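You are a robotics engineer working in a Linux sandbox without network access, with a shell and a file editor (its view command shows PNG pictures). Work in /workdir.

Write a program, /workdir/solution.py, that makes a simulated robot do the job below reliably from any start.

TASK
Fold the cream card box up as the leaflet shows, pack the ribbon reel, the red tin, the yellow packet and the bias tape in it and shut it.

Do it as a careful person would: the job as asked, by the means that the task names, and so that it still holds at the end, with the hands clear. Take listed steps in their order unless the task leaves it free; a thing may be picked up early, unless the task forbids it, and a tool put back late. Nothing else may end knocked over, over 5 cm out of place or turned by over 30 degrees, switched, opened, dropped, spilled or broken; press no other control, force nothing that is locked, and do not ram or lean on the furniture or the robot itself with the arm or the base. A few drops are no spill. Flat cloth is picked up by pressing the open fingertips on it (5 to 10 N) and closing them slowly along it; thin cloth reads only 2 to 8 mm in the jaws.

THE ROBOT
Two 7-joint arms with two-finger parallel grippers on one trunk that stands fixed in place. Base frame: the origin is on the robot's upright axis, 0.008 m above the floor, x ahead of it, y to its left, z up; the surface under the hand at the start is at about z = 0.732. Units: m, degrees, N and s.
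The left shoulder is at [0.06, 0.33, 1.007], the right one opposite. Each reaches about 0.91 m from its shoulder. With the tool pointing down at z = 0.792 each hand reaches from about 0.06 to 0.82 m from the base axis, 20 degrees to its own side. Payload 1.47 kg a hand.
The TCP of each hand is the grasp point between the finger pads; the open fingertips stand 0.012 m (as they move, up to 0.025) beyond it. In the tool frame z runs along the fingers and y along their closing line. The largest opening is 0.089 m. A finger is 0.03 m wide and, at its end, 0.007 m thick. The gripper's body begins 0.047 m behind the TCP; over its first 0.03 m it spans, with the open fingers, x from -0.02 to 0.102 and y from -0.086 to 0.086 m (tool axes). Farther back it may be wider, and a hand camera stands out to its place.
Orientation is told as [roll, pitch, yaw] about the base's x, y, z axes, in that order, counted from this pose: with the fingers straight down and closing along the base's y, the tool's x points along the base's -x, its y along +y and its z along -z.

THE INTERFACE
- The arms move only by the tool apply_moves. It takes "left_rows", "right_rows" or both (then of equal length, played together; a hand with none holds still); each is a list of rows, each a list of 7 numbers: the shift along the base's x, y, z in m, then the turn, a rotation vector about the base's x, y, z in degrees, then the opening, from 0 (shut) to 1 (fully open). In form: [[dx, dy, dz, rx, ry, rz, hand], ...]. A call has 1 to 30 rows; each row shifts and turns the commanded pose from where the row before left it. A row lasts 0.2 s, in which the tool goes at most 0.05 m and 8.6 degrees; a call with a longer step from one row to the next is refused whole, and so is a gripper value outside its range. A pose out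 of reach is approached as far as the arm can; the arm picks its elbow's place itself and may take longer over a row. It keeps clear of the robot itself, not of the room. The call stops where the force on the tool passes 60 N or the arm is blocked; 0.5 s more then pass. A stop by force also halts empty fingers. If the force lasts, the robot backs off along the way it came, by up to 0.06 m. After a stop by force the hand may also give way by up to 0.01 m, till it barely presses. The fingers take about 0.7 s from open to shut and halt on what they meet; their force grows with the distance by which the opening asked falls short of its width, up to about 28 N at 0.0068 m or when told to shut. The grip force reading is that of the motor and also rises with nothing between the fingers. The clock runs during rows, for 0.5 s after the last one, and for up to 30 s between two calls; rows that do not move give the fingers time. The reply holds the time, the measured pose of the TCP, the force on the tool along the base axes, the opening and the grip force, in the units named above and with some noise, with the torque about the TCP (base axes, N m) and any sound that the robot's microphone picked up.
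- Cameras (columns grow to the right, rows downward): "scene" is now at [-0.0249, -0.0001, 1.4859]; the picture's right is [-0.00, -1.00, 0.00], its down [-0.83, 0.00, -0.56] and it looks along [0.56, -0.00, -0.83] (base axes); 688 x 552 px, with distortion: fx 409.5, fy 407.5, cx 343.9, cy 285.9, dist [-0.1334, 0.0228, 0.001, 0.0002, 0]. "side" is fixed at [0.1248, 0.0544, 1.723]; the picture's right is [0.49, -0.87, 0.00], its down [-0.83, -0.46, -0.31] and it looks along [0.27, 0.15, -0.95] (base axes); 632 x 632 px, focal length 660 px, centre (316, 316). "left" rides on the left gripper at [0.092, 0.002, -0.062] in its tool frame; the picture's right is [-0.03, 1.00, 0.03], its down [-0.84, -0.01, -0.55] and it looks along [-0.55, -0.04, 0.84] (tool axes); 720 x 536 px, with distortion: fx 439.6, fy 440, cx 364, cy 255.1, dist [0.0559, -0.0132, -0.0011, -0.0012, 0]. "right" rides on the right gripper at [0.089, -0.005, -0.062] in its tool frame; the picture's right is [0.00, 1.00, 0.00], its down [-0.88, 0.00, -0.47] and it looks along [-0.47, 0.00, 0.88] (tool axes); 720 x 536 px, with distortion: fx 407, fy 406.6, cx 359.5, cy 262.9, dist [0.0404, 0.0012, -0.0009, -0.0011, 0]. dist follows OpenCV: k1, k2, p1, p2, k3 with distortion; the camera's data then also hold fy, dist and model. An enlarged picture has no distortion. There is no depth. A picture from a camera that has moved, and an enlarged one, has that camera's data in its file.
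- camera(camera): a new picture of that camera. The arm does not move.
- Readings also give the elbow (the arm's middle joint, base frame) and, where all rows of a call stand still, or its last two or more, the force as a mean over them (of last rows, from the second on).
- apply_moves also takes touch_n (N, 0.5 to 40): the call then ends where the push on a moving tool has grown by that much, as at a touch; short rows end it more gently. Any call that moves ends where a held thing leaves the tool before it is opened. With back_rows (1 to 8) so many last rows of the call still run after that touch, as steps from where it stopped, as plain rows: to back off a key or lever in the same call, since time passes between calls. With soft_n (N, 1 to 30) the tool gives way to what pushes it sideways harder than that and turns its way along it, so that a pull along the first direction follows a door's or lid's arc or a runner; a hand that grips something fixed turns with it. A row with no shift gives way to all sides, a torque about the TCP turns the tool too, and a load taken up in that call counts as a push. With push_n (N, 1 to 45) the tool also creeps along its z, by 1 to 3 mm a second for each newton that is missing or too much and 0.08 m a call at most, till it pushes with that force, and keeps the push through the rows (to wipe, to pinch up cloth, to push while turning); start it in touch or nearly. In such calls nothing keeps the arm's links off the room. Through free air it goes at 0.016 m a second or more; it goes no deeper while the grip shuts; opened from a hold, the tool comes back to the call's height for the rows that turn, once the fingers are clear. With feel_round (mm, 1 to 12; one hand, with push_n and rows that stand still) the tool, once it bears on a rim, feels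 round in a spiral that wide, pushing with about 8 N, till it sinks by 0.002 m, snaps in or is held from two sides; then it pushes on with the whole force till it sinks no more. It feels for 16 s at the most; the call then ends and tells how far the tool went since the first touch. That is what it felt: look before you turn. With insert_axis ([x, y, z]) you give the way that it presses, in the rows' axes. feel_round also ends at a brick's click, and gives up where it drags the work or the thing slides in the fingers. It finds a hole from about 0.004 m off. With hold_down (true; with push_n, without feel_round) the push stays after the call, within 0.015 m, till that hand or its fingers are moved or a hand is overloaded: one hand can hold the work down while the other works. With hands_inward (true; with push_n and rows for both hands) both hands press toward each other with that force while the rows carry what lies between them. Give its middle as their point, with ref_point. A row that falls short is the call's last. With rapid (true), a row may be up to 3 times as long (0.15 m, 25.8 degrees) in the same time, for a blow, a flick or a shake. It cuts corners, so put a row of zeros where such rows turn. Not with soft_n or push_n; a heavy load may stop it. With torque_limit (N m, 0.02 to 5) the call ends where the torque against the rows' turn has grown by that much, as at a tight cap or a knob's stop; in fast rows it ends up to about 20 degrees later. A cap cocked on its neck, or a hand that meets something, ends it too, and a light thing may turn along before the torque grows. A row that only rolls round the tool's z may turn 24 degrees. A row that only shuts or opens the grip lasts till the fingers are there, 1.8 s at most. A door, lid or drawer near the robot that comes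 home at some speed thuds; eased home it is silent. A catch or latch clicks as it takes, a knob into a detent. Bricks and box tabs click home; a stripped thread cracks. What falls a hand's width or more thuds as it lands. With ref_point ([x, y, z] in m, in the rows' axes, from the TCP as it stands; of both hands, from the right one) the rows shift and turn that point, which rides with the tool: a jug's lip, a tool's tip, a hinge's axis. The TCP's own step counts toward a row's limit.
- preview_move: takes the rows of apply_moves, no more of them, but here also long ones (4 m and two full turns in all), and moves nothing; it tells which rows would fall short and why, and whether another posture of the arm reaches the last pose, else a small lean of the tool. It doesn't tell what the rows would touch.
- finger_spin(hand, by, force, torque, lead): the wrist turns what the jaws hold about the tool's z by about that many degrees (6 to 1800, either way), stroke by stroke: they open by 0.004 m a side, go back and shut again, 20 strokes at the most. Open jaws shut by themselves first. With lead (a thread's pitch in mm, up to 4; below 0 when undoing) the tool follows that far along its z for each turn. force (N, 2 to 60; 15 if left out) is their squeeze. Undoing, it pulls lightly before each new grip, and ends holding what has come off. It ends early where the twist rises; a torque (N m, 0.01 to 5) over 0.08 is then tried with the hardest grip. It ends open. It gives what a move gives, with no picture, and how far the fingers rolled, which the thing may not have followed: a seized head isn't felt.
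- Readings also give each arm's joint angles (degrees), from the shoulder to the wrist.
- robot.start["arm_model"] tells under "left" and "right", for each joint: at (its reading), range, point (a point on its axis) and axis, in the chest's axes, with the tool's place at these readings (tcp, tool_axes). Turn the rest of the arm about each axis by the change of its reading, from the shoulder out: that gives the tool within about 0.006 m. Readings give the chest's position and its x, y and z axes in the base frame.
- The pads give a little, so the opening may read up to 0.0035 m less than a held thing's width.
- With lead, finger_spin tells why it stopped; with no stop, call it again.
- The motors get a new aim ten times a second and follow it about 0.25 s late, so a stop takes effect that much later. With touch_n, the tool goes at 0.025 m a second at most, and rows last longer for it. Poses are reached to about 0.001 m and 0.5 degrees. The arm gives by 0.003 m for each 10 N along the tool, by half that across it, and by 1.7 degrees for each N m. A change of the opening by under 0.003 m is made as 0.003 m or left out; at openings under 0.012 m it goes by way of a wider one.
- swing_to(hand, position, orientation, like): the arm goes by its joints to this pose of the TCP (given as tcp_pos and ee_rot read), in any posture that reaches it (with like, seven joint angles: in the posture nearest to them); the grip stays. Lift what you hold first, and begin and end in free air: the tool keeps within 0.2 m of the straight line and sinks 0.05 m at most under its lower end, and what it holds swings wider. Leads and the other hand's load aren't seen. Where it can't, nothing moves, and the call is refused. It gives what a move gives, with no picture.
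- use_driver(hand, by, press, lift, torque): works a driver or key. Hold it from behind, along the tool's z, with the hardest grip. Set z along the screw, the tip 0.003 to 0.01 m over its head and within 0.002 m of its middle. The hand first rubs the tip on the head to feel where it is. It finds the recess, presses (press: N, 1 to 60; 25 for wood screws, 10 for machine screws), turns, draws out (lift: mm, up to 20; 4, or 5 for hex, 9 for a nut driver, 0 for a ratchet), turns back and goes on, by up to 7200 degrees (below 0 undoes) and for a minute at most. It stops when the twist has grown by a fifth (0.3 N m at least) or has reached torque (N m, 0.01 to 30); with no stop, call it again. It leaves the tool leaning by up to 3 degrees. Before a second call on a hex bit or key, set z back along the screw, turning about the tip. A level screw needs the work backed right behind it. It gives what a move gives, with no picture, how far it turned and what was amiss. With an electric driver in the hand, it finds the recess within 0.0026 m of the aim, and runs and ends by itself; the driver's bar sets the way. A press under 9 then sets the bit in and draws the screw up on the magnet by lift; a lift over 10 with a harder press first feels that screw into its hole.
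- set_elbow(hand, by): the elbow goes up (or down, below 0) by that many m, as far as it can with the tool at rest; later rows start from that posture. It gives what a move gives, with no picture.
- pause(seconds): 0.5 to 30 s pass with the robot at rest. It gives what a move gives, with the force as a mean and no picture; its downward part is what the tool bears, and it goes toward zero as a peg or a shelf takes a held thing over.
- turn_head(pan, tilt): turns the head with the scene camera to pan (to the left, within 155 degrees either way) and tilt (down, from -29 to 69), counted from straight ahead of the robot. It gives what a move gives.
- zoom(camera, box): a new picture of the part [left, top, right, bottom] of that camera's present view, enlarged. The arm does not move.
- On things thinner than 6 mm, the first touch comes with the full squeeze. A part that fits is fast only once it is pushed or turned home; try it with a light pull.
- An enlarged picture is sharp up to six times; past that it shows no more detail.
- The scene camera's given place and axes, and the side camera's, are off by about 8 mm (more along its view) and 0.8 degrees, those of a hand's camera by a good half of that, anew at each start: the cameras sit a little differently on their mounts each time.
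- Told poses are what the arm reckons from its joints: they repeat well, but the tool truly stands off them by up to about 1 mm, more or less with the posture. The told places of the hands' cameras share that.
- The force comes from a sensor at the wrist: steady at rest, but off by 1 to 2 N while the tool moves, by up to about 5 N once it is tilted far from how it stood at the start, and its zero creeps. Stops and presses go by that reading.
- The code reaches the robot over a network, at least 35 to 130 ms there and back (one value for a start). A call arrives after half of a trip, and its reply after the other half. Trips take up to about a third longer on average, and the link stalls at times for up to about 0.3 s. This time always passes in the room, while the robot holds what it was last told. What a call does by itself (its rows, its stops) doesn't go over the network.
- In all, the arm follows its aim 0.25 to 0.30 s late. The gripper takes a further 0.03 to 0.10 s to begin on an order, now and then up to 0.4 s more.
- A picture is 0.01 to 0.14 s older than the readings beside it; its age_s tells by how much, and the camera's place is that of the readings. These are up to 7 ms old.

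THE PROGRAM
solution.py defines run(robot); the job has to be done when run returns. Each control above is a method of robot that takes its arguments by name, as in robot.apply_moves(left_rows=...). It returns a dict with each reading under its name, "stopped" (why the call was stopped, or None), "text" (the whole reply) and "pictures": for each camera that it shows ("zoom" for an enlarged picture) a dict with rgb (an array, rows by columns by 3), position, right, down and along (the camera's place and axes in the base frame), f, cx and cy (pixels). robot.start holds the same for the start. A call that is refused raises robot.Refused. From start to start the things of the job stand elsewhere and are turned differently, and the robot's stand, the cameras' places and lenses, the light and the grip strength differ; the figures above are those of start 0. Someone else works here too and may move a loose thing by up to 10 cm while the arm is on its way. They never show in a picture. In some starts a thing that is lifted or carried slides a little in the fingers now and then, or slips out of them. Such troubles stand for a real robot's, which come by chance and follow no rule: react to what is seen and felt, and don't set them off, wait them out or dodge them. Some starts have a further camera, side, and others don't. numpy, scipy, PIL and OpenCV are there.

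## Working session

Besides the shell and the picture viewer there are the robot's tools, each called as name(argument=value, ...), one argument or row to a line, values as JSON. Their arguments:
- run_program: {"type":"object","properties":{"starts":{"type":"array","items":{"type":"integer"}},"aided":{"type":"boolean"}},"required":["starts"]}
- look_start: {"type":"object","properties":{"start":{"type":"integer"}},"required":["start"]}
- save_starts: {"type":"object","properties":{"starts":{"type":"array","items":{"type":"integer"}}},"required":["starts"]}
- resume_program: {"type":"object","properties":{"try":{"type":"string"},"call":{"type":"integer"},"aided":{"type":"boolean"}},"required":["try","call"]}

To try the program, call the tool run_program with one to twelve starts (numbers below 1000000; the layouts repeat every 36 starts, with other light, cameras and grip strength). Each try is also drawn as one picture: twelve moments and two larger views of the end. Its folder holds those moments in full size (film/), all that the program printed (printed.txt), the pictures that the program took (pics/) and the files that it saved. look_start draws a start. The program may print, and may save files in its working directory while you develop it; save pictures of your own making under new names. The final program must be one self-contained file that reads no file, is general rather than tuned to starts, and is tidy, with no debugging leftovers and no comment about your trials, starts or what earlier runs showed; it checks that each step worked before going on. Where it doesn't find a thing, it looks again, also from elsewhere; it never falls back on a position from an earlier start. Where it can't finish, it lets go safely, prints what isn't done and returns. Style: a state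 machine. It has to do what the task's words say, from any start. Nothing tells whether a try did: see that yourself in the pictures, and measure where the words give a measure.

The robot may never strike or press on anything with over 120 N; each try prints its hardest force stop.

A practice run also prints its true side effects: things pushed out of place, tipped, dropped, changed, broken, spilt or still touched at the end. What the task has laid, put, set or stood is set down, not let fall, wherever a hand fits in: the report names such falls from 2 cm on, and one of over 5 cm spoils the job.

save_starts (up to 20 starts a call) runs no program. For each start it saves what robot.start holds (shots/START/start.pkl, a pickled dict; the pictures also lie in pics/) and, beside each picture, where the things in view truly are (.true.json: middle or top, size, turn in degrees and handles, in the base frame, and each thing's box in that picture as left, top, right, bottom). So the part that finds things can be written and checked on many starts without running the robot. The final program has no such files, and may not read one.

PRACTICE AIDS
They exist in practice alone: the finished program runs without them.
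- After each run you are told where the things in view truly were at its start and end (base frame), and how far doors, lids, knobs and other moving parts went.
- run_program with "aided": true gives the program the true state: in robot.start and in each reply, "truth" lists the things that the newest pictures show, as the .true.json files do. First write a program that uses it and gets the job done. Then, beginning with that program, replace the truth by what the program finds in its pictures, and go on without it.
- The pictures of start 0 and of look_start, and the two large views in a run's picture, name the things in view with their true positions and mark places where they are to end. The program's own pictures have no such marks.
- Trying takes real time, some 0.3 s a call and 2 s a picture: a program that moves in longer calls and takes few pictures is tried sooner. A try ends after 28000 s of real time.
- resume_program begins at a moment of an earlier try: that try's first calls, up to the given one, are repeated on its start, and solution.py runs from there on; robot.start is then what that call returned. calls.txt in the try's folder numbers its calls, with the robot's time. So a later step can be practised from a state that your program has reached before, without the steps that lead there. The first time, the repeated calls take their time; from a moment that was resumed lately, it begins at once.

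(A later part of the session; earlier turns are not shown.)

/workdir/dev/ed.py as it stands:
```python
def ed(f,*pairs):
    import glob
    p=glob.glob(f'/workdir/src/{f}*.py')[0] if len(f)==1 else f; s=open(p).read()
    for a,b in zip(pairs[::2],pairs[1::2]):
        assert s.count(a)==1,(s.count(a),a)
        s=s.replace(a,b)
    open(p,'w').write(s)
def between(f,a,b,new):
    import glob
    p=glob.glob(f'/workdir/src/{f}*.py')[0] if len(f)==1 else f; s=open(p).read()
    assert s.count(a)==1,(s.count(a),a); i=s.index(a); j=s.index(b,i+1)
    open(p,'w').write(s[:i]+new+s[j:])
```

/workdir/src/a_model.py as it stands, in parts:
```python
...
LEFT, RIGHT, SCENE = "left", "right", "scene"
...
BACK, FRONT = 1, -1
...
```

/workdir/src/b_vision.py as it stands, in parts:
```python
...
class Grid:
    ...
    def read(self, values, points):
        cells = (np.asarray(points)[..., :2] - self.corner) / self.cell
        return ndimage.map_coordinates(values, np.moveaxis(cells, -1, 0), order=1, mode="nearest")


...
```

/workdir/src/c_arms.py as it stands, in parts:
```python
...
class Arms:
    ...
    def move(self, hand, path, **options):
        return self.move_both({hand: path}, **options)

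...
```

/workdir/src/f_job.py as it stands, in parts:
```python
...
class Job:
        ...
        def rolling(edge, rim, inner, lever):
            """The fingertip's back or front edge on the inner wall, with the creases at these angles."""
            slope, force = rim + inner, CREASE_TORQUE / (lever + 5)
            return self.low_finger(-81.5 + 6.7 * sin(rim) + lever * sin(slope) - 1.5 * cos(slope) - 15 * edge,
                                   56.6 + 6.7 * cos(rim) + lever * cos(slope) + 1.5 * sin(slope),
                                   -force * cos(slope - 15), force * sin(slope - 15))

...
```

```bash
cd /workdir && cat build.sh dev/trace.py lat.sh lastn.sh lg.sh lg2.sh; cat dev/ed.py; ls; ls runs | tail -30
```

```text
#!/bin/bash
# build.sh [final] | build.sh [resume "RUN:CALL RUN:CALL ..."] [extra python]
cd /workdir; cat src/*.py > solution.py
[ "$1" = final ] && exit
cat dev/trace.py >> solution.py
if [ "$1" = resume ]; then python3 -c "
import pickle
R=[]
for a in '$2'.split():
    r,c=a.split(':'); R.append({**pickle.load(open(f'runs/{r}/D.pkl','rb'))['states'][int(c)],'n':int(c)})
print('RESUME=',repr(R))" >> solution.py; shift 2; fi
echo "$1" >> solution.py; python3 -c "import solution"


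# ======== development tracing (not part of the final program)
import sys, pickle, traceback, time
np.set_printoptions(precision=1, suppress=True, linewidth=200)
_NAMES=dict(zip(['right side','left side','right front ear','left front ear','right back ear','left back ear','front wall','wall top','inner wall','back wall','lid','right lid wing','left lid wing','lid flap'],'Sr Sl EFr EFl EBr EBl F T I B L Wr Wl Fl'.split()))
_T={}; _prev={}; _V=[]; _job=[None]; _n=[0]
def _f(a,p=0): return ','.join('%.*f'%(p,x) for x in a)
_call=Arms.call
def _traced(self,control,**kw):
    r=_call(self,control,**kw); _n[0]+=1; job=_job[0]
    tr=r.get('truth') or []
    for t in tr if isinstance(tr,list) else tr['things']: _T[t['name']]=t
    st=[f for f in traceback.extract_stack()[:-1] if f.name not in('move','move_both','<listcomp>','play','view')]
    o='%d %s:%d %s'%(_n[0],st[-1].name,st[-1].lineno,'' if control=='apply_moves' else control)
    for h in HANDS:
        if h+'_rows' in kw or control=='pause':
            p=self.pose(h); o+=' %s(%s) w%.1f F(%s)'%(h[0],_f(job.box.local(p.position+p.axes[:,2]*tip_length(p.opening)),1),p.opening,_f(job.force(h),1))
            if self.grip(h)>1 and 20<p.opening<85: o+=' g%.1f'%self.grip(h)
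    for n,k in _NAMES.items():
        t=_T.get('cream card box '+n)
        if t and abs(t['now']-_prev.get(k,0))>FINE: o+=' %s=%.*f'%(k,FINE<1,t['now']); _prev[k]=t['now']
    t=_T.get('cream card box')
    if t:
        e=np.r_[job.box.local(1000*np.array(t['centre']))[:2],wrap(t['yaw']-job.box.yaw,180),t['tilt']]
        if abs(e-_prev.get('e',0)).max()>.9: o+=' box(%s)'%_f(e,1); _prev['e']=e
    for l in r['text'].split('\n'):
        if l.startswith(('stopped','heard')) or 'out of reach' in l: o+=' !touch' if 'as much as' in l else ' !!'+l[:140]
    print(o)
    for k,p in (r.get('pictures') or {}).items():
        _V.append(dict(n=_n[0],cam=kw['camera'],pic={**p,'rgb':cv2.imencode('.png',p['rgb'])[1]},truth=dict(_T),box=tuple(job.box),folds=dict(job.bench.folds),where=[f.name for f in st[-4:]]))
    return r
Arms.call=_traced
def _spy(name,fmt):
    g=globals()[name]
    def w(*a,**k):
        r=g(*a,**k); print('  #',name,fmt(r)); return r
    globals()[name]=w
def _sb(r):
    t=_T.get('cream card box'); e=' err(%s)'%_f(np.r_[r.box.local(1000*np.array(t['centre']))[:2],wrap(t['yaw']-r.box.yaw,180)],1) if t else ''
    return '%s n%d share %.2f doubt %.1f%s'%(_f(r.box,1),len(r.match.points),r.match.share,r.doubt,e)
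_spy('sight_box',_sb); _spy('calibrate',lambda r:_f([*r[0],r[1]],2)); _spy('choose_place',_f); _mf=measure_fold; _spy('measure_fold',lambda r:'%d'%r)
_mi=Bench.measure_items
def _measure(self,view):
    seen=_mi(self,view); o=''
    for n in seen:
        it=self.items[n]; t=_T.get(n); o+=' %s(%s|%.0fx%.0f%s)'%(n.split()[1],_f(self.box.local(it.centre)[:2]),it.length,it.width,' e%.0f'%span(it.centre-1000*np.array(t['centre'])) if t else '')
    print('  # items',o); return seen
Bench.measure_items=_measure
for _s in list(State)[:-1]:
    def _mk(name):
        g=getattr(Job,name)
        def w(self): print('==',name,'call',_n[0],'t',self.arms.readings['time_s']); _save(self,name); return g(self)
        return w
    setattr(Job,_s.name.lower(),_mk(_s.name.lower()))
_S={}
def _save(job,name):
    b=job.bench
    _S[_n[0]]=dict(state=name,box=tuple(map(float,b.box)),folds=dict(b.folds),items={n:(i.centre.tolist(),*map(float,i[2:])) for n,i in b.items.items()},cams={k:(c.mount.tolist(),None if c.white is None else c.white.tolist(),None if c.white is None else float(c.table_blue)) for k,c in b.cameras.items()},
        room=None if b.room is None else cv2.imencode('.png',(b.room>0).astype(np.uint8))[1].tobytes(),aim={h:[np.array(x).tolist() for x in p] for h,p in job.arms.aim.items()},seats={h:[np.array(x).tolist() for x in p] for h,p in job.seats.items()})
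RESUME=None; STOP=None; FINE=1.5
def run(robot):
    sys.stdout=open('log.txt','w',buffering=1)
    job=_job[0]=Job(robot); state=State.SURVEY
    if RESUME:
        R=min(RESUME,key=lambda R:sum(span(np.array(R['aim'][h][0])-job.arms.pose(h).position) for h in HANDS)); b=job.bench; state=State[R['state'].upper()]; b.box=Frame(*R['box']); b.folds=R['folds']; _n[0]=R['n']
        b.items={n:Item(n,np.array(v[0]),*v[1:]) for n,v in R['items'].items()}
        for k,(m,w,t) in R['cams'].items():
            c=b.cameras[k]=Camera(1); c.mount=np.array(m); c.white=np.array(w,np.float32); c.table_blue=t
        b.room=WORKSPACE.distance(cv2.imdecode(np.frombuffer(R['room'],np.uint8),0)==0)
        P=lambda v:Pose(np.array(v[0]),v[1],np.array(v[2]),v[3])
        job.arms.aim={h:P(v) for h,v in R['aim'].items()}; job.seats={h:P(v) for h,v in R['seats'].items()}
    if STOP: setattr(Job,STOP,lambda self:State.DONE)
    try: job.run(state)
    except Exception: traceback.print_exc(file=sys.stdout)
    print('END',' '.join('%s=%.0f'%(k,_T['cream card box '+n]['now']) for n,k in _NAMES.items() if 'cream card box '+n in _T))
    pickle.dump(dict(views=_V,states=_S),open('D.pkl','wb'))
def ONCE():
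    def r(self,state): raise RuntimeError('no retry')
    Job.recover=r
#!/bin/bash
cd /workdir; for d in $(ls -d runs/* | tail -$1); do echo $d; grep -E "roll_wall:|latch_wall:[0-9]+ +r|bear_on|Setback" $d/log.txt | sed -E 's/^[0-9]+ [a-z_]+:[0-9]+ +r\([^,]*,/(/; s/ w[0-9.]+//; s/\.[0-9]([,)])/\1/g; s/ (S[rl]|EF[rl]|EB[rl])=[0-9]+//g; s/!!heard: click, click/ok/; s/!!stopped.*/STOP/' | tr '\n' '|' | cut -c1-400; done
#!/bin/bash
cd /workdir; date; N=$(ls runs | tail -1 | cut -d_ -f1); for D in runs/${N}_*; do echo == $D $(wc -l < $D/calls.txt) calls; grep -E "${1:-Setback|END|Error|limit at|blocked|Not done|The box is}" $D/log.txt | cut -c1-150 | uniq -c; done
#!/bin/bash
# lg.sh [run dir|-] [from regex] [lines]: condensed log
cd /workdir; D=runs/$1; [ -d "$D" -a -n "$1" ] || D=$(ls -d runs/* | tail -1); echo $D
sed -n "/${2:-.}/,\$p" $D/log.txt | grep -vE "^[0-9]+ (travel|view_from|stand_aside|rise|overview):[0-9]+ [^=!b]*$|^    |^  File" | cut -c1-170 | head -${3:-100}
#!/bin/bash
# lg2.sh: very condensed log of the last run
cd /workdir; ./lg.sh "${1:--}" "${2:-.}" ${3:-100} | sed -E 's/^([0-9]+) [a-z_]+:[0-9]+ +/\1 /; s/ w8[0-9]\.[0-9]| w9[0-9]\.[0-9]//; s/\.[0-9]([,)])/\1/g' | cut -c1-120
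def ed(f,*pairs):
    import glob
    p=glob.glob(f'/workdir/src/{f}*.py')[0] if len(f)==1 else f; s=open(p).read()
    for a,b in zip(pairs[::2],pairs[1::2]):
        assert s.count(a)==1,(s.count(a),a)
        s=s.replace(a,b)
    open(p,'w').write(s)
def between(f,a,b,new):
    import glob
    p=glob.glob(f'/workdir/src/{f}*.py')[0] if len(f)==1 else f; s=open(p).read()
    assert s.count(a)==1,(s.count(a),a); i=s.index(a); j=s.index(b,i+1)
    open(p,'w').write(s[:i]+new+s[j:])
bak
build.sh
dev
last.sh
lastn.sh
lat.sh
lg.sh
lg2.sh
m.png
m2.png
mont.py
pics
runs
shots
solution.py
src
start0
summ.py
076_start53
076_start54
076_start55
076_start56
076_start57
076_start59
076_start60
079_start121
079_start50
079_start61
079_start62
079_start63
079_start64
079_start65
079_start66
079_start67
079_start68
079_start70
079_start71
080_start68
081_start66
082_start67
083_start68
084_start62
085_start66
086_start67
087_start68
088_start66
089_start67
090_start68
```

```bash
cd /workdir && grep -n -A4 "folds.update(front=45" bak/src079/f_job.py; python3 - <<'E'
exec(open('/workdir/dev/ed.py').read())
between('f','''        # The finger keeps sliding toward''','''
    def roll_wall_again''','''        self.arms.move(RIGHT, [rolling(BACK, 38, 52, 16), rolling(FRONT, 40, 52, 14)]
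                       + [rolling(FRONT, *step) for step in np.linspace((42, 58, 43), (50, 116, 40), 7)], pace=4)
''')
E
sed -n 312,324p src/f_job.py; ./build.sh resume "079_start71:325 079_start68:378" "ONCE()"; grep -n "== shut" runs/079_start71/log.txt runs/079_start68/log.txt runs/067_start22/log.txt
```

```text
314:        self.bench.folds.update(front=45, rim=10, inner=25)
315-        self.arms.move(RIGHT, [rolling(BACK, 38, 52, 16), rolling(FRONT, 40, 52, 14)]
316-                       + [rolling(FRONT, *step) for step in np.linspace((42, 58, 43), (50, 116, 40), 7)], pace=4)
317-
318-    def roll_wall_again(self):
        self.travel(RIGHT, self.low_finger(-220, 28))
        self.arms.move(RIGHT, [self.low_finger(-98 - 90 * cos(a), 3 + 90 * sin(a)) for a in range(20, 71, 10)]
                       + [self.low_finger(-98, 84)] + [rolling(BACK, a, 48, 16) for a in (15, 25, 35)],
                       pace=10, settle=2)
        if np.linalg.norm(self.force(RIGHT)) < 1.5:
            raise Setback("the finger missed the wall")
        self.bench.folds.update(front=45, rim=10, inner=25)
        self.arms.move(RIGHT, [rolling(BACK, 38, 52, 16), rolling(FRONT, 40, 52, 14)]
                       + [rolling(FRONT, *step) for step in np.linspace((42, 58, 43), (50, 116, 40), 7)], pace=4)

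    def roll_wall_again(self):
        """Worked creases are limp, so one finger holds the wall upright while the other rolls."""
        def straddle(heel, toe):
runs/079_start71/log.txt:410:== shut call 325 t 666.3
runs/079_start71/log.txt:450:== shut call 360 t 731.1
runs/079_start71/log.txt:477:== shut call 383 t 775.5
runs/079_start71/log.txt:516:== shut call 416 t 839.0
runs/079_start71/log.txt:553:== shut call 448 t 900.8
runs/079_start68/log.txt:474:== shut call 378 t 798.7
runs/079_start68/log.txt:514:== shut call 413 t 864.6
runs/079_start68/log.txt:526:== shut call 421 t 874.9
runs/079_start68/log.txt:537:== shut call 428 t 884.5
runs/079_start68/log.txt:549:== shut call 436 t 896.4
runs/067_start22/log.txt:422:== shut call 335 t 723.5
```

resume_program(
  try="079_start71",
  call=325,
  aided=true,
)

```text
start 71: the program ran to its end; ended at 724 s after 28 calls; force stops 0; side effects: none; picture: runs/091_start71/film.png
truly, at the start (base frame, m): cream card box middle [0.605, 0.189, 0.75], turned -11.0 degrees; ribbon reel middle [0.367, -0.092, 0.758], turned -85.0 degrees; cream card box inside top [0.605, 0.19, 0.751], turned -11.0 degrees; red tin middle [0.554, -0.087, 0.757], turned 169.0 degrees; yellow packet middle [0.549, -0.228, 0.757], turned 15.0 degrees; bias tape middle [0.388, 0.013, 0.757], turned -119.0 degrees; cream card box left side middle [0.494, 0.211, 0.75], turned to -0.0 degrees (shut 90.0, open 0.0); cream card box left back ear middle [0.515, 0.316, 0.75], turned to 0.0 degrees (shut 90.0, open 0.0); cream card box left front ear middle [0.473, 0.106, 0.75], turned to -0.0 degrees (shut 90.0, open 0.0); cream card box back wall middle [0.626, 0.295, 0.75], turned to -0.0 degrees (shut 90.0, open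 0.0); cream card box left lid wing middle [0.547, 0.419, 0.75], turned to 0.0 degrees (shut 90.0, open 0.0); cream card box front wall middle [0.583, 0.082, 0.75], turned to -0.0 degrees (shut 90.0, open 0.0); cream card box wall top middle [0.577, 0.053, 0.75], turned to -0.0 degrees (shut 90.0, open 0.0); cream card box inner wall middle [0.571, 0.024, 0.75], turned to -0.0 degrees (shut 90.0, open 0.0); cream card box lid middle [0.647, 0.396, 0.75], turned to -0.0 degrees (shut 90.0, open 0.0); cream card box right side middle [0.716, 0.166, 0.75], turned to -0.0 degrees (shut 90.0, open 0.0)
truly, at the end (base frame, m): cream card box middle [0.509, -0.019, 0.75], turned 5.0 degrees; ribbon reel middle [0.534, 0.024, 0.761], turned -139.0 degrees; cream card box inside top [0.508, -0.017, 0.751], turned 5.0 degrees; red tin middle [0.481, -0.057, 0.76], turned 176.0 degrees; yellow packet middle [0.548, -0.045, 0.76], turned -84.0 degrees; bias tape middle [0.468, 0.012, 0.76], turned -85.0 degrees
truly, parts that move: cream card box left side turns from 90 (shut) to 0 (open) degrees: -0 at the start, -0 to 146.9 on the way, 89.4 at the end; cream card box left back ear turns from 90 (shut) to 0 (open) degrees: 0 at the start, -28 to 172 on the way, 89.4 at the end; cream card box left front ear turns from 90 (shut) to 0 (open) degrees: -0 at the start, -28 to 171.1 on the way, 89.6 at the end; cream card box back wall turns from 90 (shut) to 0 (open) degrees: -0 at the start, -0.1 to 90.5 on the way, 86.9 at the end; cream card box left lid wing turns from 90 (shut) to 0 (open) degrees: 0 at the start, 0 to 158.1 on the way, 92.3 at the end; cream card box front wall turns from 90 (shut) to 0 (open) degrees: -0 at the start, -0 to 90.6 on the way, 89.5 at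 the end; cream card box wall top turns from 90 (shut) to 0 (open) degrees: -0 at the start, -0.1 to 87.1 on the way, 84.9 at the end; cream card box inner wall turns from 90 (shut) to 0 (open) degrees: -0 at the start, -0.2 to 121.4 on the way, 94.3 at the end
```

resume_program(
  try="079_start68",
  call=378,
  aided=true,
)

```text
start 68: the program ran to its end; ended at 861 s after 31 calls; force stops 2, the hardest at 67 N; side effects: none; picture: runs/092_start68/film.png
truly, at the start (base frame, m): cream card box middle [0.481, 0.097, 0.741], turned 9.0 degrees; ribbon reel middle [0.625, -0.047, 0.749], turned -126.0 degrees; cream card box inside top [0.48, 0.099, 0.742], turned 9.0 degrees; red tin middle [0.541, -0.151, 0.748], turned 27.0 degrees; yellow packet middle [0.776, -0.068, 0.748], turned 22.0 degrees; bias tape middle [0.633, -0.142, 0.749], turned -101.0 degrees; cream card box back wall middle [0.464, 0.204, 0.741], turned to -0.0 degrees (shut 90.0, open 0.0); cream card box left back ear middle [0.353, 0.187, 0.741], turned to 0.0 degrees (shut 90.0, open 0.0); cream card box inner wall middle [0.506, -0.068, 0.741], turned to -0.0 degrees (shut 90.0, open 0.0); cream card box left side middle [0.369, 0.08, 0.741], turned to -0.0 degrees (shut 90.0, open 0.0); cream card box lid middle [0.449, 0.306, 0.741], turned to 0.0 degrees (shut 90.0, open 0.0); cream card box wall top middle [0.502, -0.039, 0.741], turned to -0.0 degrees (shut 90.0, open 0.0); cream card box right back ear middle [0.576, 0.221, 0.741], turned to 0.0 degrees (shut 90.0, open 0.0); cream card box left lid wing middle [0.347, 0.294, 0.741], turned to 0.0 degrees (shut 90.0, open 0.0); cream card box right side middle [0.593, 0.114, 0.741], turned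 to -0.0 degrees (shut 90.0, open 0.0); cream card box left front ear middle [0.385, -0.026, 0.741], turned to -0.0 degrees (shut 90.0, open 0.0)
truly, at the end (base frame, m): cream card box middle [0.472, 0.098, 0.741], turned 7.0 degrees; ribbon reel middle [0.695, -0.217, 0.749], turned -125.0 degrees; cream card box inside top [0.472, 0.099, 0.742], turned 7.0 degrees; red tin middle [0.539, -0.174, 0.748], turned 27.0 degrees; yellow packet middle [0.679, -0.116, 0.757], turned 108.0 degrees; bias tape middle [0.633, -0.142, 0.749], turned -101.0 degrees; cream card box lid flap middle [0.437, 0.405, 0.741], turned to 0.0 degrees (shut 90.0, open 0.0); cream card box left lid wing middle [0.346, 0.299, 0.741], turned to 0.0 degrees (shut 90.0, open 0.0); cream card box lid middle [0.448, 0.307, 0.741], turned to 0.0 degrees (shut 90.0, open 0.0); cream card box left back ear middle [0.405, 0.168, 0.769], turned to 90.9 degrees (shut 90.0, open 0.0); cream card box right lid wing middle [0.549, 0.323, 0.741], turned to 0.0 degrees (shut 90.0, open 0.0); cream card box back wall middle [0.46, 0.205, 0.741], turned to -0.0 degrees (shut 90.0, open 0.0)
truly, parts that move: cream card box back wall turns from 90 (shut) to 0 (open) degrees: -0 at the start, -1 to 6.1 on the way, -0 at the end; cream card box left back ear turns from 90 (shut) to 0 (open) degrees: 0 at the start, 0 to 92.3 on the way, 90.9 at the end; cream card box inner wall turns from 90 (shut) to 0 (open) degrees: -0 at the start, -0 to 112.8 on the way, 67 at the end; cream card box left side turns from 90 (shut) to 0 (open) degrees: -0 at the start, -0 to 92 on the way, 87.7 at the end; cream card box lid turns from 90 (shut) to 0 (open) degrees: 0 at the start, -0.4 to 0 on the way, 0 at the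 end; cream card box wall top turns from 90 (shut) to 0 (open) degrees: -0 at the start, -0 to 70.9 on the way, 39 at the end; cream card box right back ear turns from 90 (shut) to 0 (open) degrees: 0 at the start, 0 to 102.2 on the way, 101.3 at the end; cream card box left lid wing turns from 90 (shut) to 0 (open) degrees: 0 at the start, 0 to 0 on the way, 0 at the end
```

```bash
cd /workdir && ./lg2.sh 091_start71 . 50
```

```text
runs/091_start71
== shut call 325 t 666.3
326 r(-0,-130,177) F(-0,0,0) Sr=89 Sl=89 EFr=90 EFl=90 EBr=92 EBl=90 F=90 T=84 I=95 box(-1,-1,-0,0)
  # sight_box 509,-16,748,4.9 n197 share 0.89 doubt 0.9 err(-1,-1,0)
330 r(-1,-67,65) w0.0 F(-2,0,21)
331 r(-1,-67,65) w0.0 F(-1,-0,22)
332 l(-0,382,118) F(0,0,0) Fl=44
334 l(-1,289,133) F(-0,1,0) L=14 Wr=92 Fl=62
335 l(-0,90,196) F(1,0,2) Wl=94 Fl=68
336 l(-1,8,145) F(0,1,1) L=44 Fl=44
337 l(-0,30,123) F(1,0,1) B=90 L=36
338 l(-0,63,86) F(0,1,1) L=49
339 r(-1,-67,65) w0.0 F(-2,0,3)
340 r(-0,-150,72) w0.0 F(-0,0,0)
341 l(-0,52,63) F(1,2,0) L=68
342 r(-0,-140,78) w0.0 F(-0,0,0)
343 r(-0,-79,56) w0.0 F(1,-2,0) EBr=89 B=85 Fl=104
344 l(0,45,63) F(-2,1,12) L=77
345 r(-0,-164,69) w0.0 F(0,0,0) B=87 L=83 Fl=93
346 l(-1,251,250) F(0,1,0)
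349 r(-0,-50,54) w0.0 F(0,0,2) L=93 Wl=92 Fl=87
  # items 
The box is folded, packed and shut.
END Sr=89 Sl=89 EFr=90 EFl=90 EBr=89 EBl=89 F=90 T=85 I=94 B=87 L=93 Wr=90 Wl=92 Fl=87
```

```bash
cd /workdir && ./lg2.sh 079_start71 "== shut call 325" 75; cat src/a_model.py | sed -n 60,142p
```

```text
runs/079_start71
== shut call 325 t 666.3
  # sight_box 509,-17,748,4.9 n191 share 0.89 doubt 0.9 err(-1,-1,0)
330 r(-0,-66,66) w0.0 F(-2,0,12)
331 r(-3,-62,60) w0.0 F(0,2,15)
332 r(-4,-62,59) w0.0 F(2,3,16)
333 r(-4,-59,56) w0.0 F(3,3,15)
334 r(-5,-57,54) w0.0 F(2,3,16)
335 r(-5,-55,51) w0.0 F(2,3,16)
338 l(-0,289,134) F(0,1,0) L=10 Fl=61 box(-1,-24,0,10)
339 l(-0,91,195) F(0,0,-0) box(-1,-40,0,0)
340 l(-0,8,145) F(0,0,0)
341 l(-0,30,122) F(0,0,0)
342 l(-0,62,86) F(0,0,-0)
343 r(-0,-66,64) w0.0 F(-0,0,0)
344 r(-0,-149,72) w0.0 F(-0,1,0) L=18
345 l(-0,51,63) F(0,0,0)
346 r(-0,-140,77) w0.0 F(-0,0,0)
347 r(-0,-78,57) w0.0 F(0,0,0)
348 l(-0,49,54) F(0,1,-0)
349 r(-0,-164,69) w0.0 F(-0,1,0)
350 l(-0,252,250) F(0,1,-0) Fl=44
353 r(-0,-49,53) w0.0 F(0,0,0)
  # items  reel(28,-1|54x54 e4) tape(-40,-5|69x36 e3) tin(-33,-76|49x49 e2) packet(36,-69|59x39 e2)
Setback in shutting the lid: the lid sprang open.
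356 l(-0,271,249) F(0,0,-0)
357 r(-0,-80,247) F(0,1,0)
  # sight_box 511,-60,748,4.7 n249 share 0.41 doubt 2.7 err(-0,2,0)
== shut call 360 t 731.1
361 r(0,-129,177) F(-0,0,0) box(-0,2,0,0)
  # sight_box 511,-56,748,5.0 n157 share 0.83 doubt 0.9 err(-0,-1,0)
363 r(0,-66,111) w0.0 F(0,1,0) box(-0,-1,0,0)
365 r(-1,-64,62) w0.0 F(-0,1,11)
366 r(-2,-62,60) w0.0 F(1,3,10)
367 r(-3,-60,57) w0.0 F(2,3,14)
368 r(-3,-58,54) w0.0 F(2,3,15)
369 r(-4,-56,51) w0.0 F(2,3,15) box(-0,-2,0,0)
370 r(-6,-54,48) w0.0 F(2,3,14)
371 l(0,383,120) F(0,1,0) box(-1,-2,0,0)
373 l(-0,290,132) F(0,1,0) L=41 box(-1,-2,0,2)
374 l(-0,91,195) F(0,1,-0) L=75 box(-1,-3,0,7)
375 l(2,11,146) F(0,5,6) EBr=127 EBl=118 L=95 box(0,-67,0,0)
376 l(-0,31,121) F(2,0,2) EBl=91 L=99 Fl=71
377 l(-0,62,94) F(-3,1,16) L=87 Fl=116 box(0,-67,1,0)
Setback in shutting the lid: the lid is caught on a wall.
378 r(-0,-66,65) w0.0 F(0,0,0)
379 l(-0,83,249) F(0,1,-0) EBr=92 Fl=69 box(0,-67,0,0)
380 r(-0,-86,239) w0.0 F(0,0,0) L=48
  # sight_box 513,-62,748,3.9 n190 share 0.39 doubt 5.0 err(0,-62,1)
== shut call 383 t 775.5
384 r(-0,-129,178) F(0,0,0) box(0,-62,1,0)
  # sight_box 518,-122,748,5.3 n149 share 0.78 doubt 0.8 err(-1,-2,-0)
386 r(-1,-130,178) F(0,0,0) box(-1,-2,-0,0)
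  # sight_box 518,-121,748,5.3 n167 share 0.88 doubt 0.9 err(-0,-2,-0)
390 r(-1,-66,65) w0.0 F(-1,0,10)
391 r(-1,-66,65) w0.0 F(-0,-0,20)
394 l(-0,289,133) F(0,1,-0)
395 l(-1,91,196) F(0,0,0)
396 l(-0,8,145) F(0,0,0)
397 l(-1,30,122) F(0,0,0)
398 l(-1,63,86) F(0,0,-0)
399 r(-1,-67,65) w0.0 F(-0,-0,1)
400 r(-1,-150,72) w0.0 F(0,0,0)
401 l(-0,52,62) F(0,1,-0)
402 r(-1,-140,78) w0.0 F(0,0,0)
403 r(-0,-78,58) w0.0 F(0,0,0)
404 l(-0,49,54) F(0,0,-0)
405 r(-0,-164,70) w0.0 F(0,1,0)
406 l(-1,252,250) F(0,1,0) L=39 Fl=63
409 r(-0,-49,54) w0.0 F(0,0,0)
  # items  reel(32,19|54x54 e5) tape(-43,15|67x36 e6) tin(-32,-49|49x49 e1) packet(36,-33|47x39 e8)
Setback in shutting the lid: the lid sprang open.
412 l(-1,271,249) F(-0,1,-0)
413 r(-0,-79,248) F(0,0,-0)
  # sight_box 518,-126,748,5.2 n297 share 0.57 doubt 2.6 err(-0,2,-0)
== shut call 416 t 839.0
def turn(axis, angle):
    return Rotation.from_rotvec(np.radians(angle) * np.asarray(axis, float)).as_matrix()


class Frame(namedtuple("Frame", "x y z yaw")):
    """A level frame, told in the robot's base frame."""

    def vector(self, local):
        return np.asarray(local, float) @ turn(UP, self.yaw).T

    def point(self, local):
        return self.vector(local) + self[:3]

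    def local(self, point):
        return (np.asarray(point, float) - self[:3]) @ turn(UP, self.yaw)

    def nudged(self, step):
        """Moved by a step along x, along y and round, the last in mm at 115 mm from the origin."""
        return Frame(self.x + step[0], self.y + step[1], self.z, self.yaw + step[2] / 2)

    def toward(self, other, share):
        return Frame(*(np.array(self) + share * (np.array(other) - self)))


# ---------------------------------------------------------------- the blank

CARD = 3.0
FAR, NEAR = 1, -1
BACK, FRONT = 1, -1

Panel = namedtuple("Panel", "parent hinge outward outline")


def cut_blank():
    """The panels of the flat blank, each hinged to its parent."""
    def across(parent, hinge, *half):
        outline = list(half) + [(-u, v) for u, v in reversed(half)]
        return Panel(parent, (0, hinge), 90 * np.sign(hinge), outline)

    panels = {
        "floor": across(None, 0, (86.5, -81.5), (86.5, 81.6)),
        "front": across("floor", -81.5, (87.9, -81.5), (87.9, -134.7)),
        "rim": across("front", -134.7, (83.6, -134.7), (83.3, -141.4)),
        "inner": across("rim", -141.4, (83.3, -141.4), (80.8, -192.2), (65, -192.2),
                        (61.5, -195.4), (33.5, -195.4), (30, -192.2)),
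        "back": across("floor", 81.6, (86.5, 81.6), (86.5, 134.5)),
        "lid": across("back", 134.5, (82.2, 134.5), (82.2, 287.7)),
        "flap": across("lid", 287.7, (77.4, 287.7), (65.2, 332.7)),
    }
    side = np.array([(86.5, -78.2), (139.7, -78.2), (139.7, 78.2), (86.5, 78.2)])
    ear = np.array([(90.4, 78.2), (137.7, 78.2), (137.7, 118.3), (128.3, 138.1), (90.4, 138.1)])
    wing = np.array([(82.2, 141.4), (91.5, 143.3), (101.5, 150.3), (110, 159.8), (119, 174),
                     (127.2, 190.7), (127.2, 263.2), (82.2, 281.3)])
    for su in (FAR, NEAR):
        panels["side", su] = Panel("floor", (86.5 * su, 0), 90 - 90 * su, side * (su, 1))
        panels["wing", su] = Panel("lid", (82.2 * su, 0), 90 - 90 * su, wing * (su, 1))
        for sv in (BACK, FRONT):
            panels["ear", su, sv] = Panel(("side", su), (0, 78.2 * sv), 90 * sv, ear * (su, sv))
    return panels


PANELS = cut_blank()


def folded_outline(name, folds):
    """A panel's mid-plane outline in the box frame, given the angles of the creases."""
    points = np.array([(u, v, CARD / 2) for u, v in PANELS[name].outline])
    while name is not None:
        panel = PANELS[name]
        hinge = np.array([*panel.hinge, CARD / 2])
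        crease = turn(heading(panel.outward - 90), folds.get(name, 0))
        points = hinge + (points - hinge) @ crease.T
        name = panel.parent
    return points


def along_outline(outline):
    """Points every 4 mm along an outline, clear of its corners, and its direction at each."""
    samples = []
    for corner, edge in zip(outline, np.roll(outline, -1, 0) - outline):
        length = np.linalg.norm(edge)
        samples += [(corner + edge * along / length, edge / length) for along in np.arange(4, length - 3, 4)]
    return np.swapaxes(samples, 0, 1)
```

```bash
cd /workdir && sed -n 1,60p src/a_model.py; sed -n 1,235p src/b_vision.py
```

```text
"""Fold the cream card box, pack the four notions in it and shut it.

Units are mm, degrees and N.  Places on the box are given in its own frame: the
origin lies on the table under the middle of its floor, v points to the lid, u
to the far side wall and w up.  The job itself is the state machine in Job.
"""
import contextlib
import itertools
import re
from collections import Counter, namedtuple
from enum import Enum

import cv2
import numpy as np
from scipy import ndimage
from scipy.optimize import least_squares
from scipy.spatial.transform import Rotation

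LEFT, RIGHT, SCENE = "left", "right", "scene"
HANDS = (LEFT, RIGHT)
OTHER = {LEFT: RIGHT, RIGHT: LEFT}
UP = np.array([0.0, 0.0, 1.0])


class Setback(Exception):
    """A step did not work and may be tried again."""


# ---------------------------------------------------------------- geometry

def cos(angle):
    return np.cos(np.radians(angle))


def sin(angle):
    return np.sin(np.radians(angle))


def wrap(angle, period=360):
    return (angle + period / 2) % period - period / 2


def heading(angle):
    return np.array([cos(angle), sin(angle), 0.0])


def bearing(vector):
    return np.degrees(np.arctan2(vector[..., 1], vector[..., 0]))


def span(vector):
    """Level length of one or many vectors."""
    return np.hypot(vector[..., 0], vector[..., 1])


def at_most(vector, length):
    return vector * length / max(np.linalg.norm(vector), length)


def turn(axis, angle):


# ---------------------------------------------------------------- vision

TABLE_Z, TABLE_BLUE = 732.0, 0.3
REEL, TIN, PACKET, TAPE = "ribbon reel", "red tin", "yellow packet", "bias tape"
ROUND = (REEL, TIN)
USUAL_SIZE = {REEL: (51, 51), TIN: (45, 45), PACKET: (57, 37), TAPE: (69, 34)}
PRINT_GAP = {REEL: 4, TIN: 12, PACKET: 12, TAPE: 40}
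ITEM_HEIGHT = 18.0
REEL_LABEL = 0.75


class Item(namedtuple("Item", "name centre length width yaw")):
    @property
    def whole(self):
        """Whether the size seen is that of the whole item."""
        return np.allclose((self.length, self.width), USUAL_SIZE[self.name], rtol=0.1, atol=7)

    def distance(self, points):
        local = abs(Frame(*self.centre, self.yaw).local(points))
        if self.name in ROUND:
            return span(local) - self.length / 2
        return np.maximum(local[..., 0] - self.length / 2, local[..., 1] - self.width / 2)


class Grid:
    """A level raster: rows run along the base's x, columns along its y."""

    def __init__(self, centre, radius, cell):
        self.corner, self.cell = np.asarray(centre[:2], float) - radius, cell
        self.shape = (int(2 * radius / cell) + 1,) * 2
        self.xy = self.corner + cell * np.moveaxis(np.indices(self.shape), 0, -1)

    def points(self, z):
        return np.dstack([self.xy, np.full(self.shape, z)])

    def fill(self, polygons):
        mask = np.zeros(self.shape, np.uint8)
        for polygon in polygons:
            cells = (polygon[:, :2] - self.corner) / self.cell
            cv2.fillPoly(mask, [np.round(cells[:, ::-1]).astype(np.int32)], 1)
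        return mask > 0

    def hull(self, mask):
        return cv2.convexHull(self.xy[mask].astype(np.float32))[:, 0]

    def distance(self, mask):
        """Distance from the marked cells, negative inside them."""
        if not mask.any():
            return np.full(self.shape, 1000.0)
        return self.cell * (ndimage.distance_transform_edt(~mask) - ndimage.distance_transform_edt(mask))

    def read(self, values, points):
        cells = (np.asarray(points)[..., :2] - self.corner) / self.cell
        return ndimage.map_coordinates(values, np.moveaxis(cells, -1, 0), order=1, mode="nearest")


WORKSPACE = Grid((650, 50), 750, 5)


class Camera:
    """What is learnt about one camera: its mounting error and how it renders colours."""

    def __init__(self, slack):
        self.slack = slack * np.array([8, 8, 8, 0.8, 0.8, 0.8])
        self.mount = np.zeros(6)
        self.white = None
        self.table_blue = None


class View:
    """A picture that can be read at points of the base frame."""

    def __init__(self, camera, picture):
        self.camera, self.picture = camera, picture
        self.rgb = cv2.GaussianBlur(picture["rgb"].astype(np.float32), (0, 0), 0.8) + 10
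        self.axes = np.array([picture["right"], picture["down"], picture["along"]], float)

    @property
    def eye(self):
        return 1000 * np.asarray(self.picture["position"]) + self.camera.mount[:3] @ self.axes

    def project(self, points):
        picture = self.picture
        rays = (points - self.eye) @ (turn(self.camera.mount[3:], 1) @ self.axes).T
        x, y = np.moveaxis(rays[..., :2] / np.maximum(rays[..., 2:], 1), -1, 0)
        if picture.get("dist") is not None:
            k1, k2, p1, p2, k3 = picture["dist"]
            x, y = np.clip(x, -3, 3), np.clip(y, -3, 3)
            r2 = np.minimum(x * x + y * y, 2)
            k = 1 + k1 * r2 + k2 * r2 ** 2 + k3 * r2 ** 3
            x, y = (x * k + 2 * p1 * x * y + p2 * (r2 + 2 * x * x),
                    y * k + 2 * p2 * x * y + p1 * (r2 + 2 * y * y))
        return np.stack([picture["f"] * x + picture["cx"],
                         picture.get("fy", picture["f"]) * y + picture["cy"]], -1)

    def shows(self, centre, radius):
        pixels = self.project(np.array([centre + radius * heading(a) for a in range(0, 360, 30)]))
        return (pixels > 0).all() and (pixels < self.rgb.shape[1::-1]).all()

    def colours(self, pixels):
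        """Colours at a 2-D array of pixels; almost black outside the picture."""
        return cv2.remap(self.rgb, np.clip(pixels, -9, 9999).astype(np.float32), None,
                         cv2.INTER_LINEAR, borderValue=(1, 1, 1))

    def learn_colours(self, card, table):
        """Of these cells of the workspace, the brightest are card and the somewhat bluer ones table."""
        rgb = self.colours(self.project(WORKSPACE.points(TABLE_Z)))
        card, table = (rgb[cells & (rgb.max(-1) > 50)] for cells in (card, table))
        if len(card) < 200:
            raise Setback("the blank is not in view")
        white = np.median(card[card[:, 0] >= np.percentile(card[:, 0], 80)], axis=0)
        blue = np.log(table[:, 2] / table[:, 0] * white[0] / white[2])
        self.camera.white = white
        self.camera.table_blue = np.percentile(np.r_[TABLE_BLUE, blue[abs(blue - TABLE_BLUE) < 0.18]], 70)

    def tints(self, pixels):
        """Brightness, and red and blue against green, all relative to the card."""
        rgb = self.colours(pixels) / self.camera.white
        return rgb.mean(-1), np.log(rgb[..., 0] / rgb[..., 1]), np.log(rgb[..., 2] / rgb[..., 1])

    def card_and_table(self, pixels):
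        light, red, blue = self.tints(pixels)
        glare = light * self.camera.white.mean() > 240
        table = (blue - red > 0.45 * self.camera.table_blue) & (light > 0.13) & ~glare
        return ~table & (light > 0.4) & (blue - red > -0.3) & (abs(red) < 0.2), table

    def likeness(self, name, pixels):
        """How strongly an item's colour shows; card and table score about nought."""
        light, red, blue = self.tints(pixels)
        return (light > 0.12) * np.clip({
            REEL: -red - np.maximum(blue, 0.3 * red),
            TIN: red - 0.5 * abs(blue),
            PACKET: -blue - abs(red),
            TAPE: np.minimum(2 * red + blue, 3 * (blue - red)),
        }[name], 0, 0.9)

    def faces(self, box, folds):
        """The panels' outlines in the box frame, each on its face toward the camera."""
        eye, faces = box.local(self.eye), []
        for name in PANELS:
            points = folded_outline(name, folds)
            normal = np.cross(points, np.roll(points, -1, 0)).sum(0)
            normal *= np.sign(normal @ (eye - points[0])) / np.linalg.norm(normal)
            faces.append(points + normal * CARD / 2)
        return faces

    def silhouette(self, box, folds):
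        """Points of the box that lie on its silhouette, and the outward normals in the picture."""
        faces = self.faces(box, folds)
        mask = np.zeros(self.rgb.shape[:2], np.uint8)
        for face in faces:
            cv2.fillPoly(mask, [np.round(self.project(box.point(face))).astype(np.int32)], 1)
        points, tangents = np.concatenate([along_outline(face) for face in faces], axis=1)
        mask = cv2.morphologyEx(mask, cv2.MORPH_CLOSE, np.ones((9, 9), np.uint8))
        pixels = self.project(box.point(points))
        normals = (self.project(box.point(points + tangents)) - pixels) @ [[0, 1], [-1, 0]]
        normals /= np.linalg.norm(normals, axis=1, keepdims=True) + 1e-9
        before, after = (ndimage.map_coordinates(mask, (pixels + k * normals).T[::-1], order=0, cval=9)
                         .astype(int) for k in (-3, 3))
        keep = before + after == 1
        return points[keep], (normals * (before - after)[:, None])[keep]

    def match(self, box, folds, reach):
        """Pair silhouette points with the nearest end of the card within reach pixels.

        Raised panels may be shaded, so only their hue tells them from the table.
        Flat ones are bright, but may overhang it.
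        """
        points, normals = self.silhouette(box, folds)
        if not len(points):
            return Match(self, points, normals, normals, 0.0)
        pixels = self.project(box.point(points))
        steps = np.arange(-reach - 8.0, reach + 9.0)
        lines = pixels[:, None] + steps[:, None] * normals[:, None]
        card, table = self.card_and_table(lines)
        light, red, blue = self.tints(lines)
        flat = points[:, 2:] <= CARD
        hue = np.clip((red - blue) / self.camera.table_blue, -1, 0)
        drop = -np.gradient(0.2 * hue + flat * light, axis=1)
        ends = np.where(flat, np.roll(card, 3, 1) & np.roll(~card, -7, 1),
                        np.roll(~table, 3, 1) & np.roll(table, -3, 1))
        edge = (drop > 0.02) & (drop == ndimage.maximum_filter1d(drop, 9, axis=1)) & ends & (abs(steps) <= reach)
        rows = np.flatnonzero(edge.any(1))
        best = np.where(edge, abs(steps), np.inf).argmin(1)[rows]
        a, b, c = (drop[rows, best + k] for k in (-1, 0, 1))
        offset = steps[best] + 0.5 * (a - c) / (a - 2 * b + c - 1e-6)
        found = pixels[rows] + offset[:, None] * normals[rows]
        return Match(self, points[rows], normals[rows], found, len(rows) / len(points))


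class Match(namedtuple("Match", "view points normals found share")):
    def misfit(self, box):
        """Misfit in pixels; high points count less, as the creases' angles are inexact."""
        miss = ((self.view.project(box.point(self.points)) - self.found) * self.normals).sum(1)
        return miss / (1 + self.points[:, 2] / 25)


def search_box(view, guess, folds, distance, angle):
    """Rough place of the box, within a distance and an angle of the guess."""
    field, patch = Grid(guess, 380 + distance, 5), Grid(guess, 380, 5)
    card, table = view.card_and_table(view.project(field.points(guess.z)))
    seen = card.astype(np.float32) - table
    eye, results = view.eye, []
    outlines = [folded_outline(name, folds) for name in PANELS]
    for yaw in guess.yaw + np.arange(-angle, angle + 1, 3):
        rays = [guess._replace(yaw=yaw).point(outline) - eye for outline in outlines]
        inside = patch.fill([eye + ray * (guess.z - eye[2]) / ray[:, 2:] for ray in rays]).astype(np.float32)
        template = 3 * inside - 2 * cv2.dilate(inside, np.ones((9, 9), np.uint8))
        _, score, _, (column, row) = cv2.minMaxLoc(cv2.matchTemplate(seen, template, cv2.TM_CCORR))
        results.append((score, Frame(*(field.xy[row, column] + 380), guess.z, yaw)))
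    return max(results)[1]


Sighting = namedtuple("Sighting", "box match doubt")


def fit_box(view, box, folds):
    """Refine the box's place by its silhouette; the doubt is in mm."""
    def misfit(step):
        return np.concatenate([match.misfit(box.nudged(step)), step / 50])

    for reach in (24, 12, 6, 4):
        match = view.match(box, folds, reach)
        if not match.share:
            return Sighting(box, match, np.inf)
        result = least_squares(misfit, np.zeros(3), loss="cauchy", f_scale=reach / 4)
        box = box.nudged(result.x)
    return Sighting(box, match, 3 / (np.linalg.svd(result.jac, compute_uv=False)[-1] + 1e-6))


def sight_box(view, guess, folds, distance, angle):
    """Fit the box where it is thought to be, unless a search finds a much better match."""
    near = fit_box(view, guess, folds)
```

```bash
cd /workdir && ./lg2.sh 079_start68 "== shut call 378" 62 | cut -c1-100 | grep -vE "^(39[4-9]|40[0-3])"; sed -n 235,262p src/b_vision.py
```

```text
runs/079_start68
== shut call 378 t 798.7
  # sight_box 471,36,739,10.9 n72 share 0.36 doubt 2.7 err(-1,-3,-0)
381 r(-0,-66,110) w0.0 F(0,-0,0) box(-1,-3,-0,0)
383 r(-1,-64,63) w0.0 F(1,2,6)
384 r(-1,-63,61) w0.0 F(1,2,15) box(-1,-4,-0,0)
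385 r(-1,-62,59) w0.0 F(1,1,18)
386 r(-1,-61,58) w0.0 F(2,1,19)
387 r(-1,-61,57) w0.0 F(0,1,19) T=90 I=90
388 r(-1,-60,56) w0.0 F(2,1,19)
391 l(-1,289,133) F(0,0,-0) box(-0,-48,-1,0)
392 l(-1,90,195) F(0,0,-0)
393 l(-0,8,145) F(-0,0,-0)
406 r(-0,-49,54) w0.0 F(-0,-0,0)
  # items  reel(27,-18|51x51 e2) tape(-42,-14|72x35 e2) tin(-36,-97|46x46 e0) packet(33,-81|59x41 e2
Setback in shutting the lid: the lid sprang open.
409 l(-1,271,250) F(0,-0,-0)
410 r(-0,-79,248) F(0,-0,0)
  # sight_box 481,-14,739,9.1 n265 share 0.43 doubt 2.8 err(-1,3,-0)
== shut call 413 t 864.6
414 r(-1,-131,178) F(0,-0,0) box(-1,3,-0,0)
  # sight_box 480,-9,739,8.9 n56 share 0.32 doubt 3.4 err(-0,-2,0)
Setback in shutting the lid: the box is not where it was.
417 l(-122,530,268) F(0,0,-0)
418 r(-0,-149,247) F(0,-0,0)
  # sight_box 481,-15,739,9.0 n288 share 0.45 doubt 2.6 err(-1,3,0)
== shut call 421 t 874.9
  # sight_box 480,-9,739,8.9 n56 share 0.28 doubt 3.5 err(-0,-2,0)
Setback in shutting the lid: the box is not where it was.
424 l(-124,530,268) F(0,0,-0)
425 r(1,-148,248) F(0,-0,0)
  # sight_box 481,-15,739,8.9 n299 share 0.45 doubt 2.6 err(-1,4,0)
== shut call 428 t 884.5
429 r(-0,-130,179) F(0,-0,0) box(-1,4,0,0)
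  # sight_box 480,-10,739,9.0 n61 share 0.31 doubt 3.6 err(-0,-1,0)
Setback in shutting the lid: the box is not where it was.
432 l(-124,531,268) F(0,0,-0)
433 r(0,-149,247) F(0,-0,0)
  # sight_box 481,-15,739,9.0 n292 share 0.45 doubt 2.7 err(-1,4,0)
== shut call 436 t 896.4
  # sight_box 480,-9,739,8.9 n54 share 0.28 doubt 3.5 err(-0,-2,0)
Setback in shutting the lid: the box is not where it was.
440 l(-124,531,268) F(0,0,-0)
441 r(0,-148,247) F(0,-0,0)
Not done: shutting the lid.
END Sr=89 Sl=89 EFr=90 EFl=90 EBr=101 EBl=90 F=90 T=90 I=89 B=0 L=-0 Wr=91 Wl=92 Fl=46
    near = fit_box(view, guess, folds)
    far = fit_box(view, search_box(view, guess, folds, distance, angle), folds)
    better = far.match.share > 1.15 * near.match.share and len(far.match.points) > len(near.match.points)
    return far if better or near.doubt > 3 else near


def measure_fold(view, box, folds, name):
    """A raised panel's angle, by the flutes in its cut top edge; nought if they do not show."""
    flutes = np.sqrt(abs(cv2.cornerMinEigenVal(np.log(view.rgb[..., 0]), 5)))
    angles, scores = np.arange(30, 126), []
    for angle in angles:
        points, _ = along_outline(folded_outline(name, {**folds, name: angle}))
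        pixels = view.project(box.point(points[points[:, 2] > 0.9 * points[:, 2].max()]))
        scores.append(np.percentile(ndimage.map_coordinates(flutes, pixels.T[::-1], order=1), 35))
    scores = ndimage.gaussian_filter1d(scores, 1)
    return angles[scores.argmax()] if scores.max() > 0.03 else 0


def calibrate(matches, box):
    """Solve for the flat blank's place and the cameras' mounting errors together."""
    cameras = list(dict.fromkeys(match.view.camera for match in matches))

    def misfit(values):
        for camera, mount in zip(cameras, values[3:].reshape(-1, 6)):
            camera.mount = mount * camera.slack
        return np.concatenate([match.misfit(box.nudged(values)) / 3 for match in matches]
                              + [values[:3] / 100, values[3:]])
```

```bash
cd /workdir && cat dev/show.py dev/ld.py; grep -E "sight_box|^==" runs/079_start68/log.txt | sed -E 's/  # sight_box [^ ]+ //' | tr '\n' '|' | cut -c1-2200; grep -A3 "== shut call 378" runs/079_start68/log.txt
```

```text
exec(open('/workdir/dev/ld.py').read())
from PIL import Image
# show.py run:n ...  (n = -1 for the last)
ims=[]
for a in sys.argv[1:]:
    run,n=a.split(':'); n=int(n); V,S=load(run); v=V[n] if n<0 else [v for v in V if v['n']>=n][0]; view=v['view']
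    rgb=v['pic']['rgb'].copy(); h,w=rgb.shape[:2]; px=np.dstack(np.meshgrid(np.arange(w),np.arange(h))).astype(float)
    card,table=view.card_and_table(px); seg=np.dstack([card*255,card*255,table*255]).astype(np.uint8)
    p,_=view.silhouette(v['box'],v['folds']); m=view.match(v['box'],v['folds'],6)
    for q in view.project(v['box'].point(p)): cv2.circle(rgb,tuple(map(int,q)),1,(255,0,0),-1)
    for q in m.found: cv2.circle(rgb,tuple(map(int,q)),2,(0,255,0),-1)
    print(a,v['n'],view.camera.white,view.camera.table_blue,m.share)
    ims.append(np.hstack([cv2.resize(i,(600,447),interpolation=cv2.INTER_AREA) for i in(rgb,seg)]))
Image.fromarray(np.vstack(ims)).save('/workdir/m.png')
import sys,pickle,cv2,numpy as np
sys.path.insert(0,'/workdir')
import glob
src=''.join(open(f).read() for f in sorted(glob.glob('/workdir/src/*.py')))
exec(compile(src,'src','exec'))
np.set_printoptions(precision=1,suppress=True,linewidth=200)
def load(run):
    D=pickle.load(open(f'/workdir/runs/{run}/D.pkl','rb'))
    S=D['states'][max(D['states'])]; cams={}
    for k,(m,w,t) in S['cams'].items():
        c=cams[k]=Camera(1); c.mount=np.array(m); c.white=None if w is None else np.array(w,np.float32); c.table_blue=t
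    for v in D['views']:
        v['pic']['rgb']=cv2.imdecode(v['pic']['rgb'],1); v['view']=View(cams[v['cam']],v['pic']); v['box']=Frame(*v['box'])
    return D['views'],S
def relearn(V):
    first=True
    for v in V:
        if 'survey' not in v['where'] or v['n']>40: continue
        if v['cam']=='scene':
            if first: ahead = abs(WORKSPACE.xy - (560, 120)).max(-1) <= 260; v['view'].learn_colours(ahead,ahead); first=False
        else:
            fb=distance_from_blank(v['box']); v['view'].learn_colours(fb<-25,fb<90)
== survey call 0 t 0.0|n337 share 0.99 doubt 0.4 err(-14.2,10.6,0.3)|n135 share 0.58 doubt 0.6 err(-0.6,-1.0,0.9)|n140 share 0.71 doubt 0.7 err(-7.4,2.4,-0.0)|n131 share 0.51 doubt 0.9 err(6.5,-0.7,0.3)|== place_blank call 16 t 36.3|== sides call 44 t 78.5|n229 share 0.87 doubt 0.4 err(-0.8,0.6,0.3)|n204 share 0.78 doubt 0.5 err(0.1,0.4,0.3)|n139 share 0.52 doubt 0.6 err(0.3,0.6,0.5)|n167 share 0.59 doubt 0.8 err(-0.9,1.3,-0.4)|== back_ears call 82 t 162.5|n190 share 0.69 doubt 0.8 err(-0.7,0.8,-0.4)|n193 share 0.71 doubt 0.7 err(-1.3,0.7,-0.4)|== front_ears call 106 t 221.9|n169 share 0.79 doubt 0.5 err(-0.3,-0.3,-0.3)|n174 share 0.81 doubt 0.5 err(0.3,0.2,-0.3)|n174 share 0.84 doubt 0.5 err(0.3,0.2,-0.2)|n191 share 0.95 doubt 0.4 err(0.2,0.2,-0.1)|== front_wall call 133 t 277.4|== inner_wall call 142 t 299.5|n428 share 0.87 doubt 1.9 err(-0.7,-1.1,0.3)|== inner_wall call 166 t 376.8|n97 share 0.59 doubt 2.5 err(-1.2,-5.8,-0.2)|n107 share 0.57 doubt 2.0 err(-1.0,-4.8,-0.2)|n425 share 0.88 doubt 1.9 err(-0.7,-1.4,0.7)|== inner_wall call 184 t 413.8|n117 share 0.62 doubt 1.9 err(-1.5,-5.8,0.1)|n116 share 0.61 doubt 1.9 err(-1.6,-5.3,0.2)|n428 share 0.88 doubt 1.9 err(-0.3,-1.4,0.1)|== inner_wall call 203 t 452.6|n141 share 0.76 doubt 1.5 err(-1.1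,-5.7,-0.4)|n147 share 0.80 doubt 1.1 err(-0.8,-6.0,-0.4)|== place_tray call 229 t 517.8|n147 share 0.72 doubt 1.4 err(-0.0,-0.1,0.1)|n79 share 0.40 doubt 2.0 err(-1.3,-1.3,0.1)|== wings call 240 t 538.4|n163 share 0.73 doubt 1.0 err(-1.2,-0.5,0.1)|n168 share 0.76 doubt 0.9 err(-0.6,-0.4,0.1)|n163 share 0.74 doubt 1.1 err(-0.7,-0.4,-0.3)|n153 share 0.70 doubt 1.1 err(-0.5,-0.0,0.4)|== flap call 276 t 621.3|n146 share 0.67 doubt 1.1 err(-0.5,0.3,0.5)|n145 share 0.67 doubt 1.1 err(-0.4,0.1,0.4)|== pack call 298 t 661.9|n89 share 0.43 doubt 1.5 err(-0.8,-0.6,0.3)|== pack call 313 t 688.0|n87 share 0.43 doubt 1.5 err(-0.6,-1.8,-0.1)|== pack call 328 t 713.4|n92 share 0.46 doubt 1.5 err(-0.4,-0.9,-0.1)|== pack call 343 t 737.1|n109 share 0.53 doubt 1.2 err(-0.7,-0.9,0.3)|== pack call 361 t 768.6|n95 share 0.47 doubt 1.5 err(-0.7,-0.9,0.5)|== pack call 376 t 797.1|n100 share 0.50 doubt 1.5 err(-1.2,-0.8,0.5)|== shut call 378 t 
== shut call 378 t 798.7
379 travel:673  r(0.1,-129.3,177.8) w88.6 F(-0.0,-0.1,0.6)
380 view_from:841 camera
  # sight_box 471.6,36.2,739.6,10.9 n72 share 0.36 doubt 2.7 err(-1.2,-3.0,-0.9)
```

```bash
cd /workdir && python3 dev/show.py 079_start68:380 079_start68:168
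```

```text
079_start68:380 380 [240.7 238.1 226.6] 0.2678222060203552 0.36619718309859156
079_start68:168 168 [240.7 238.1 226.6] 0.2678222060203552 0.5164835164835165
```

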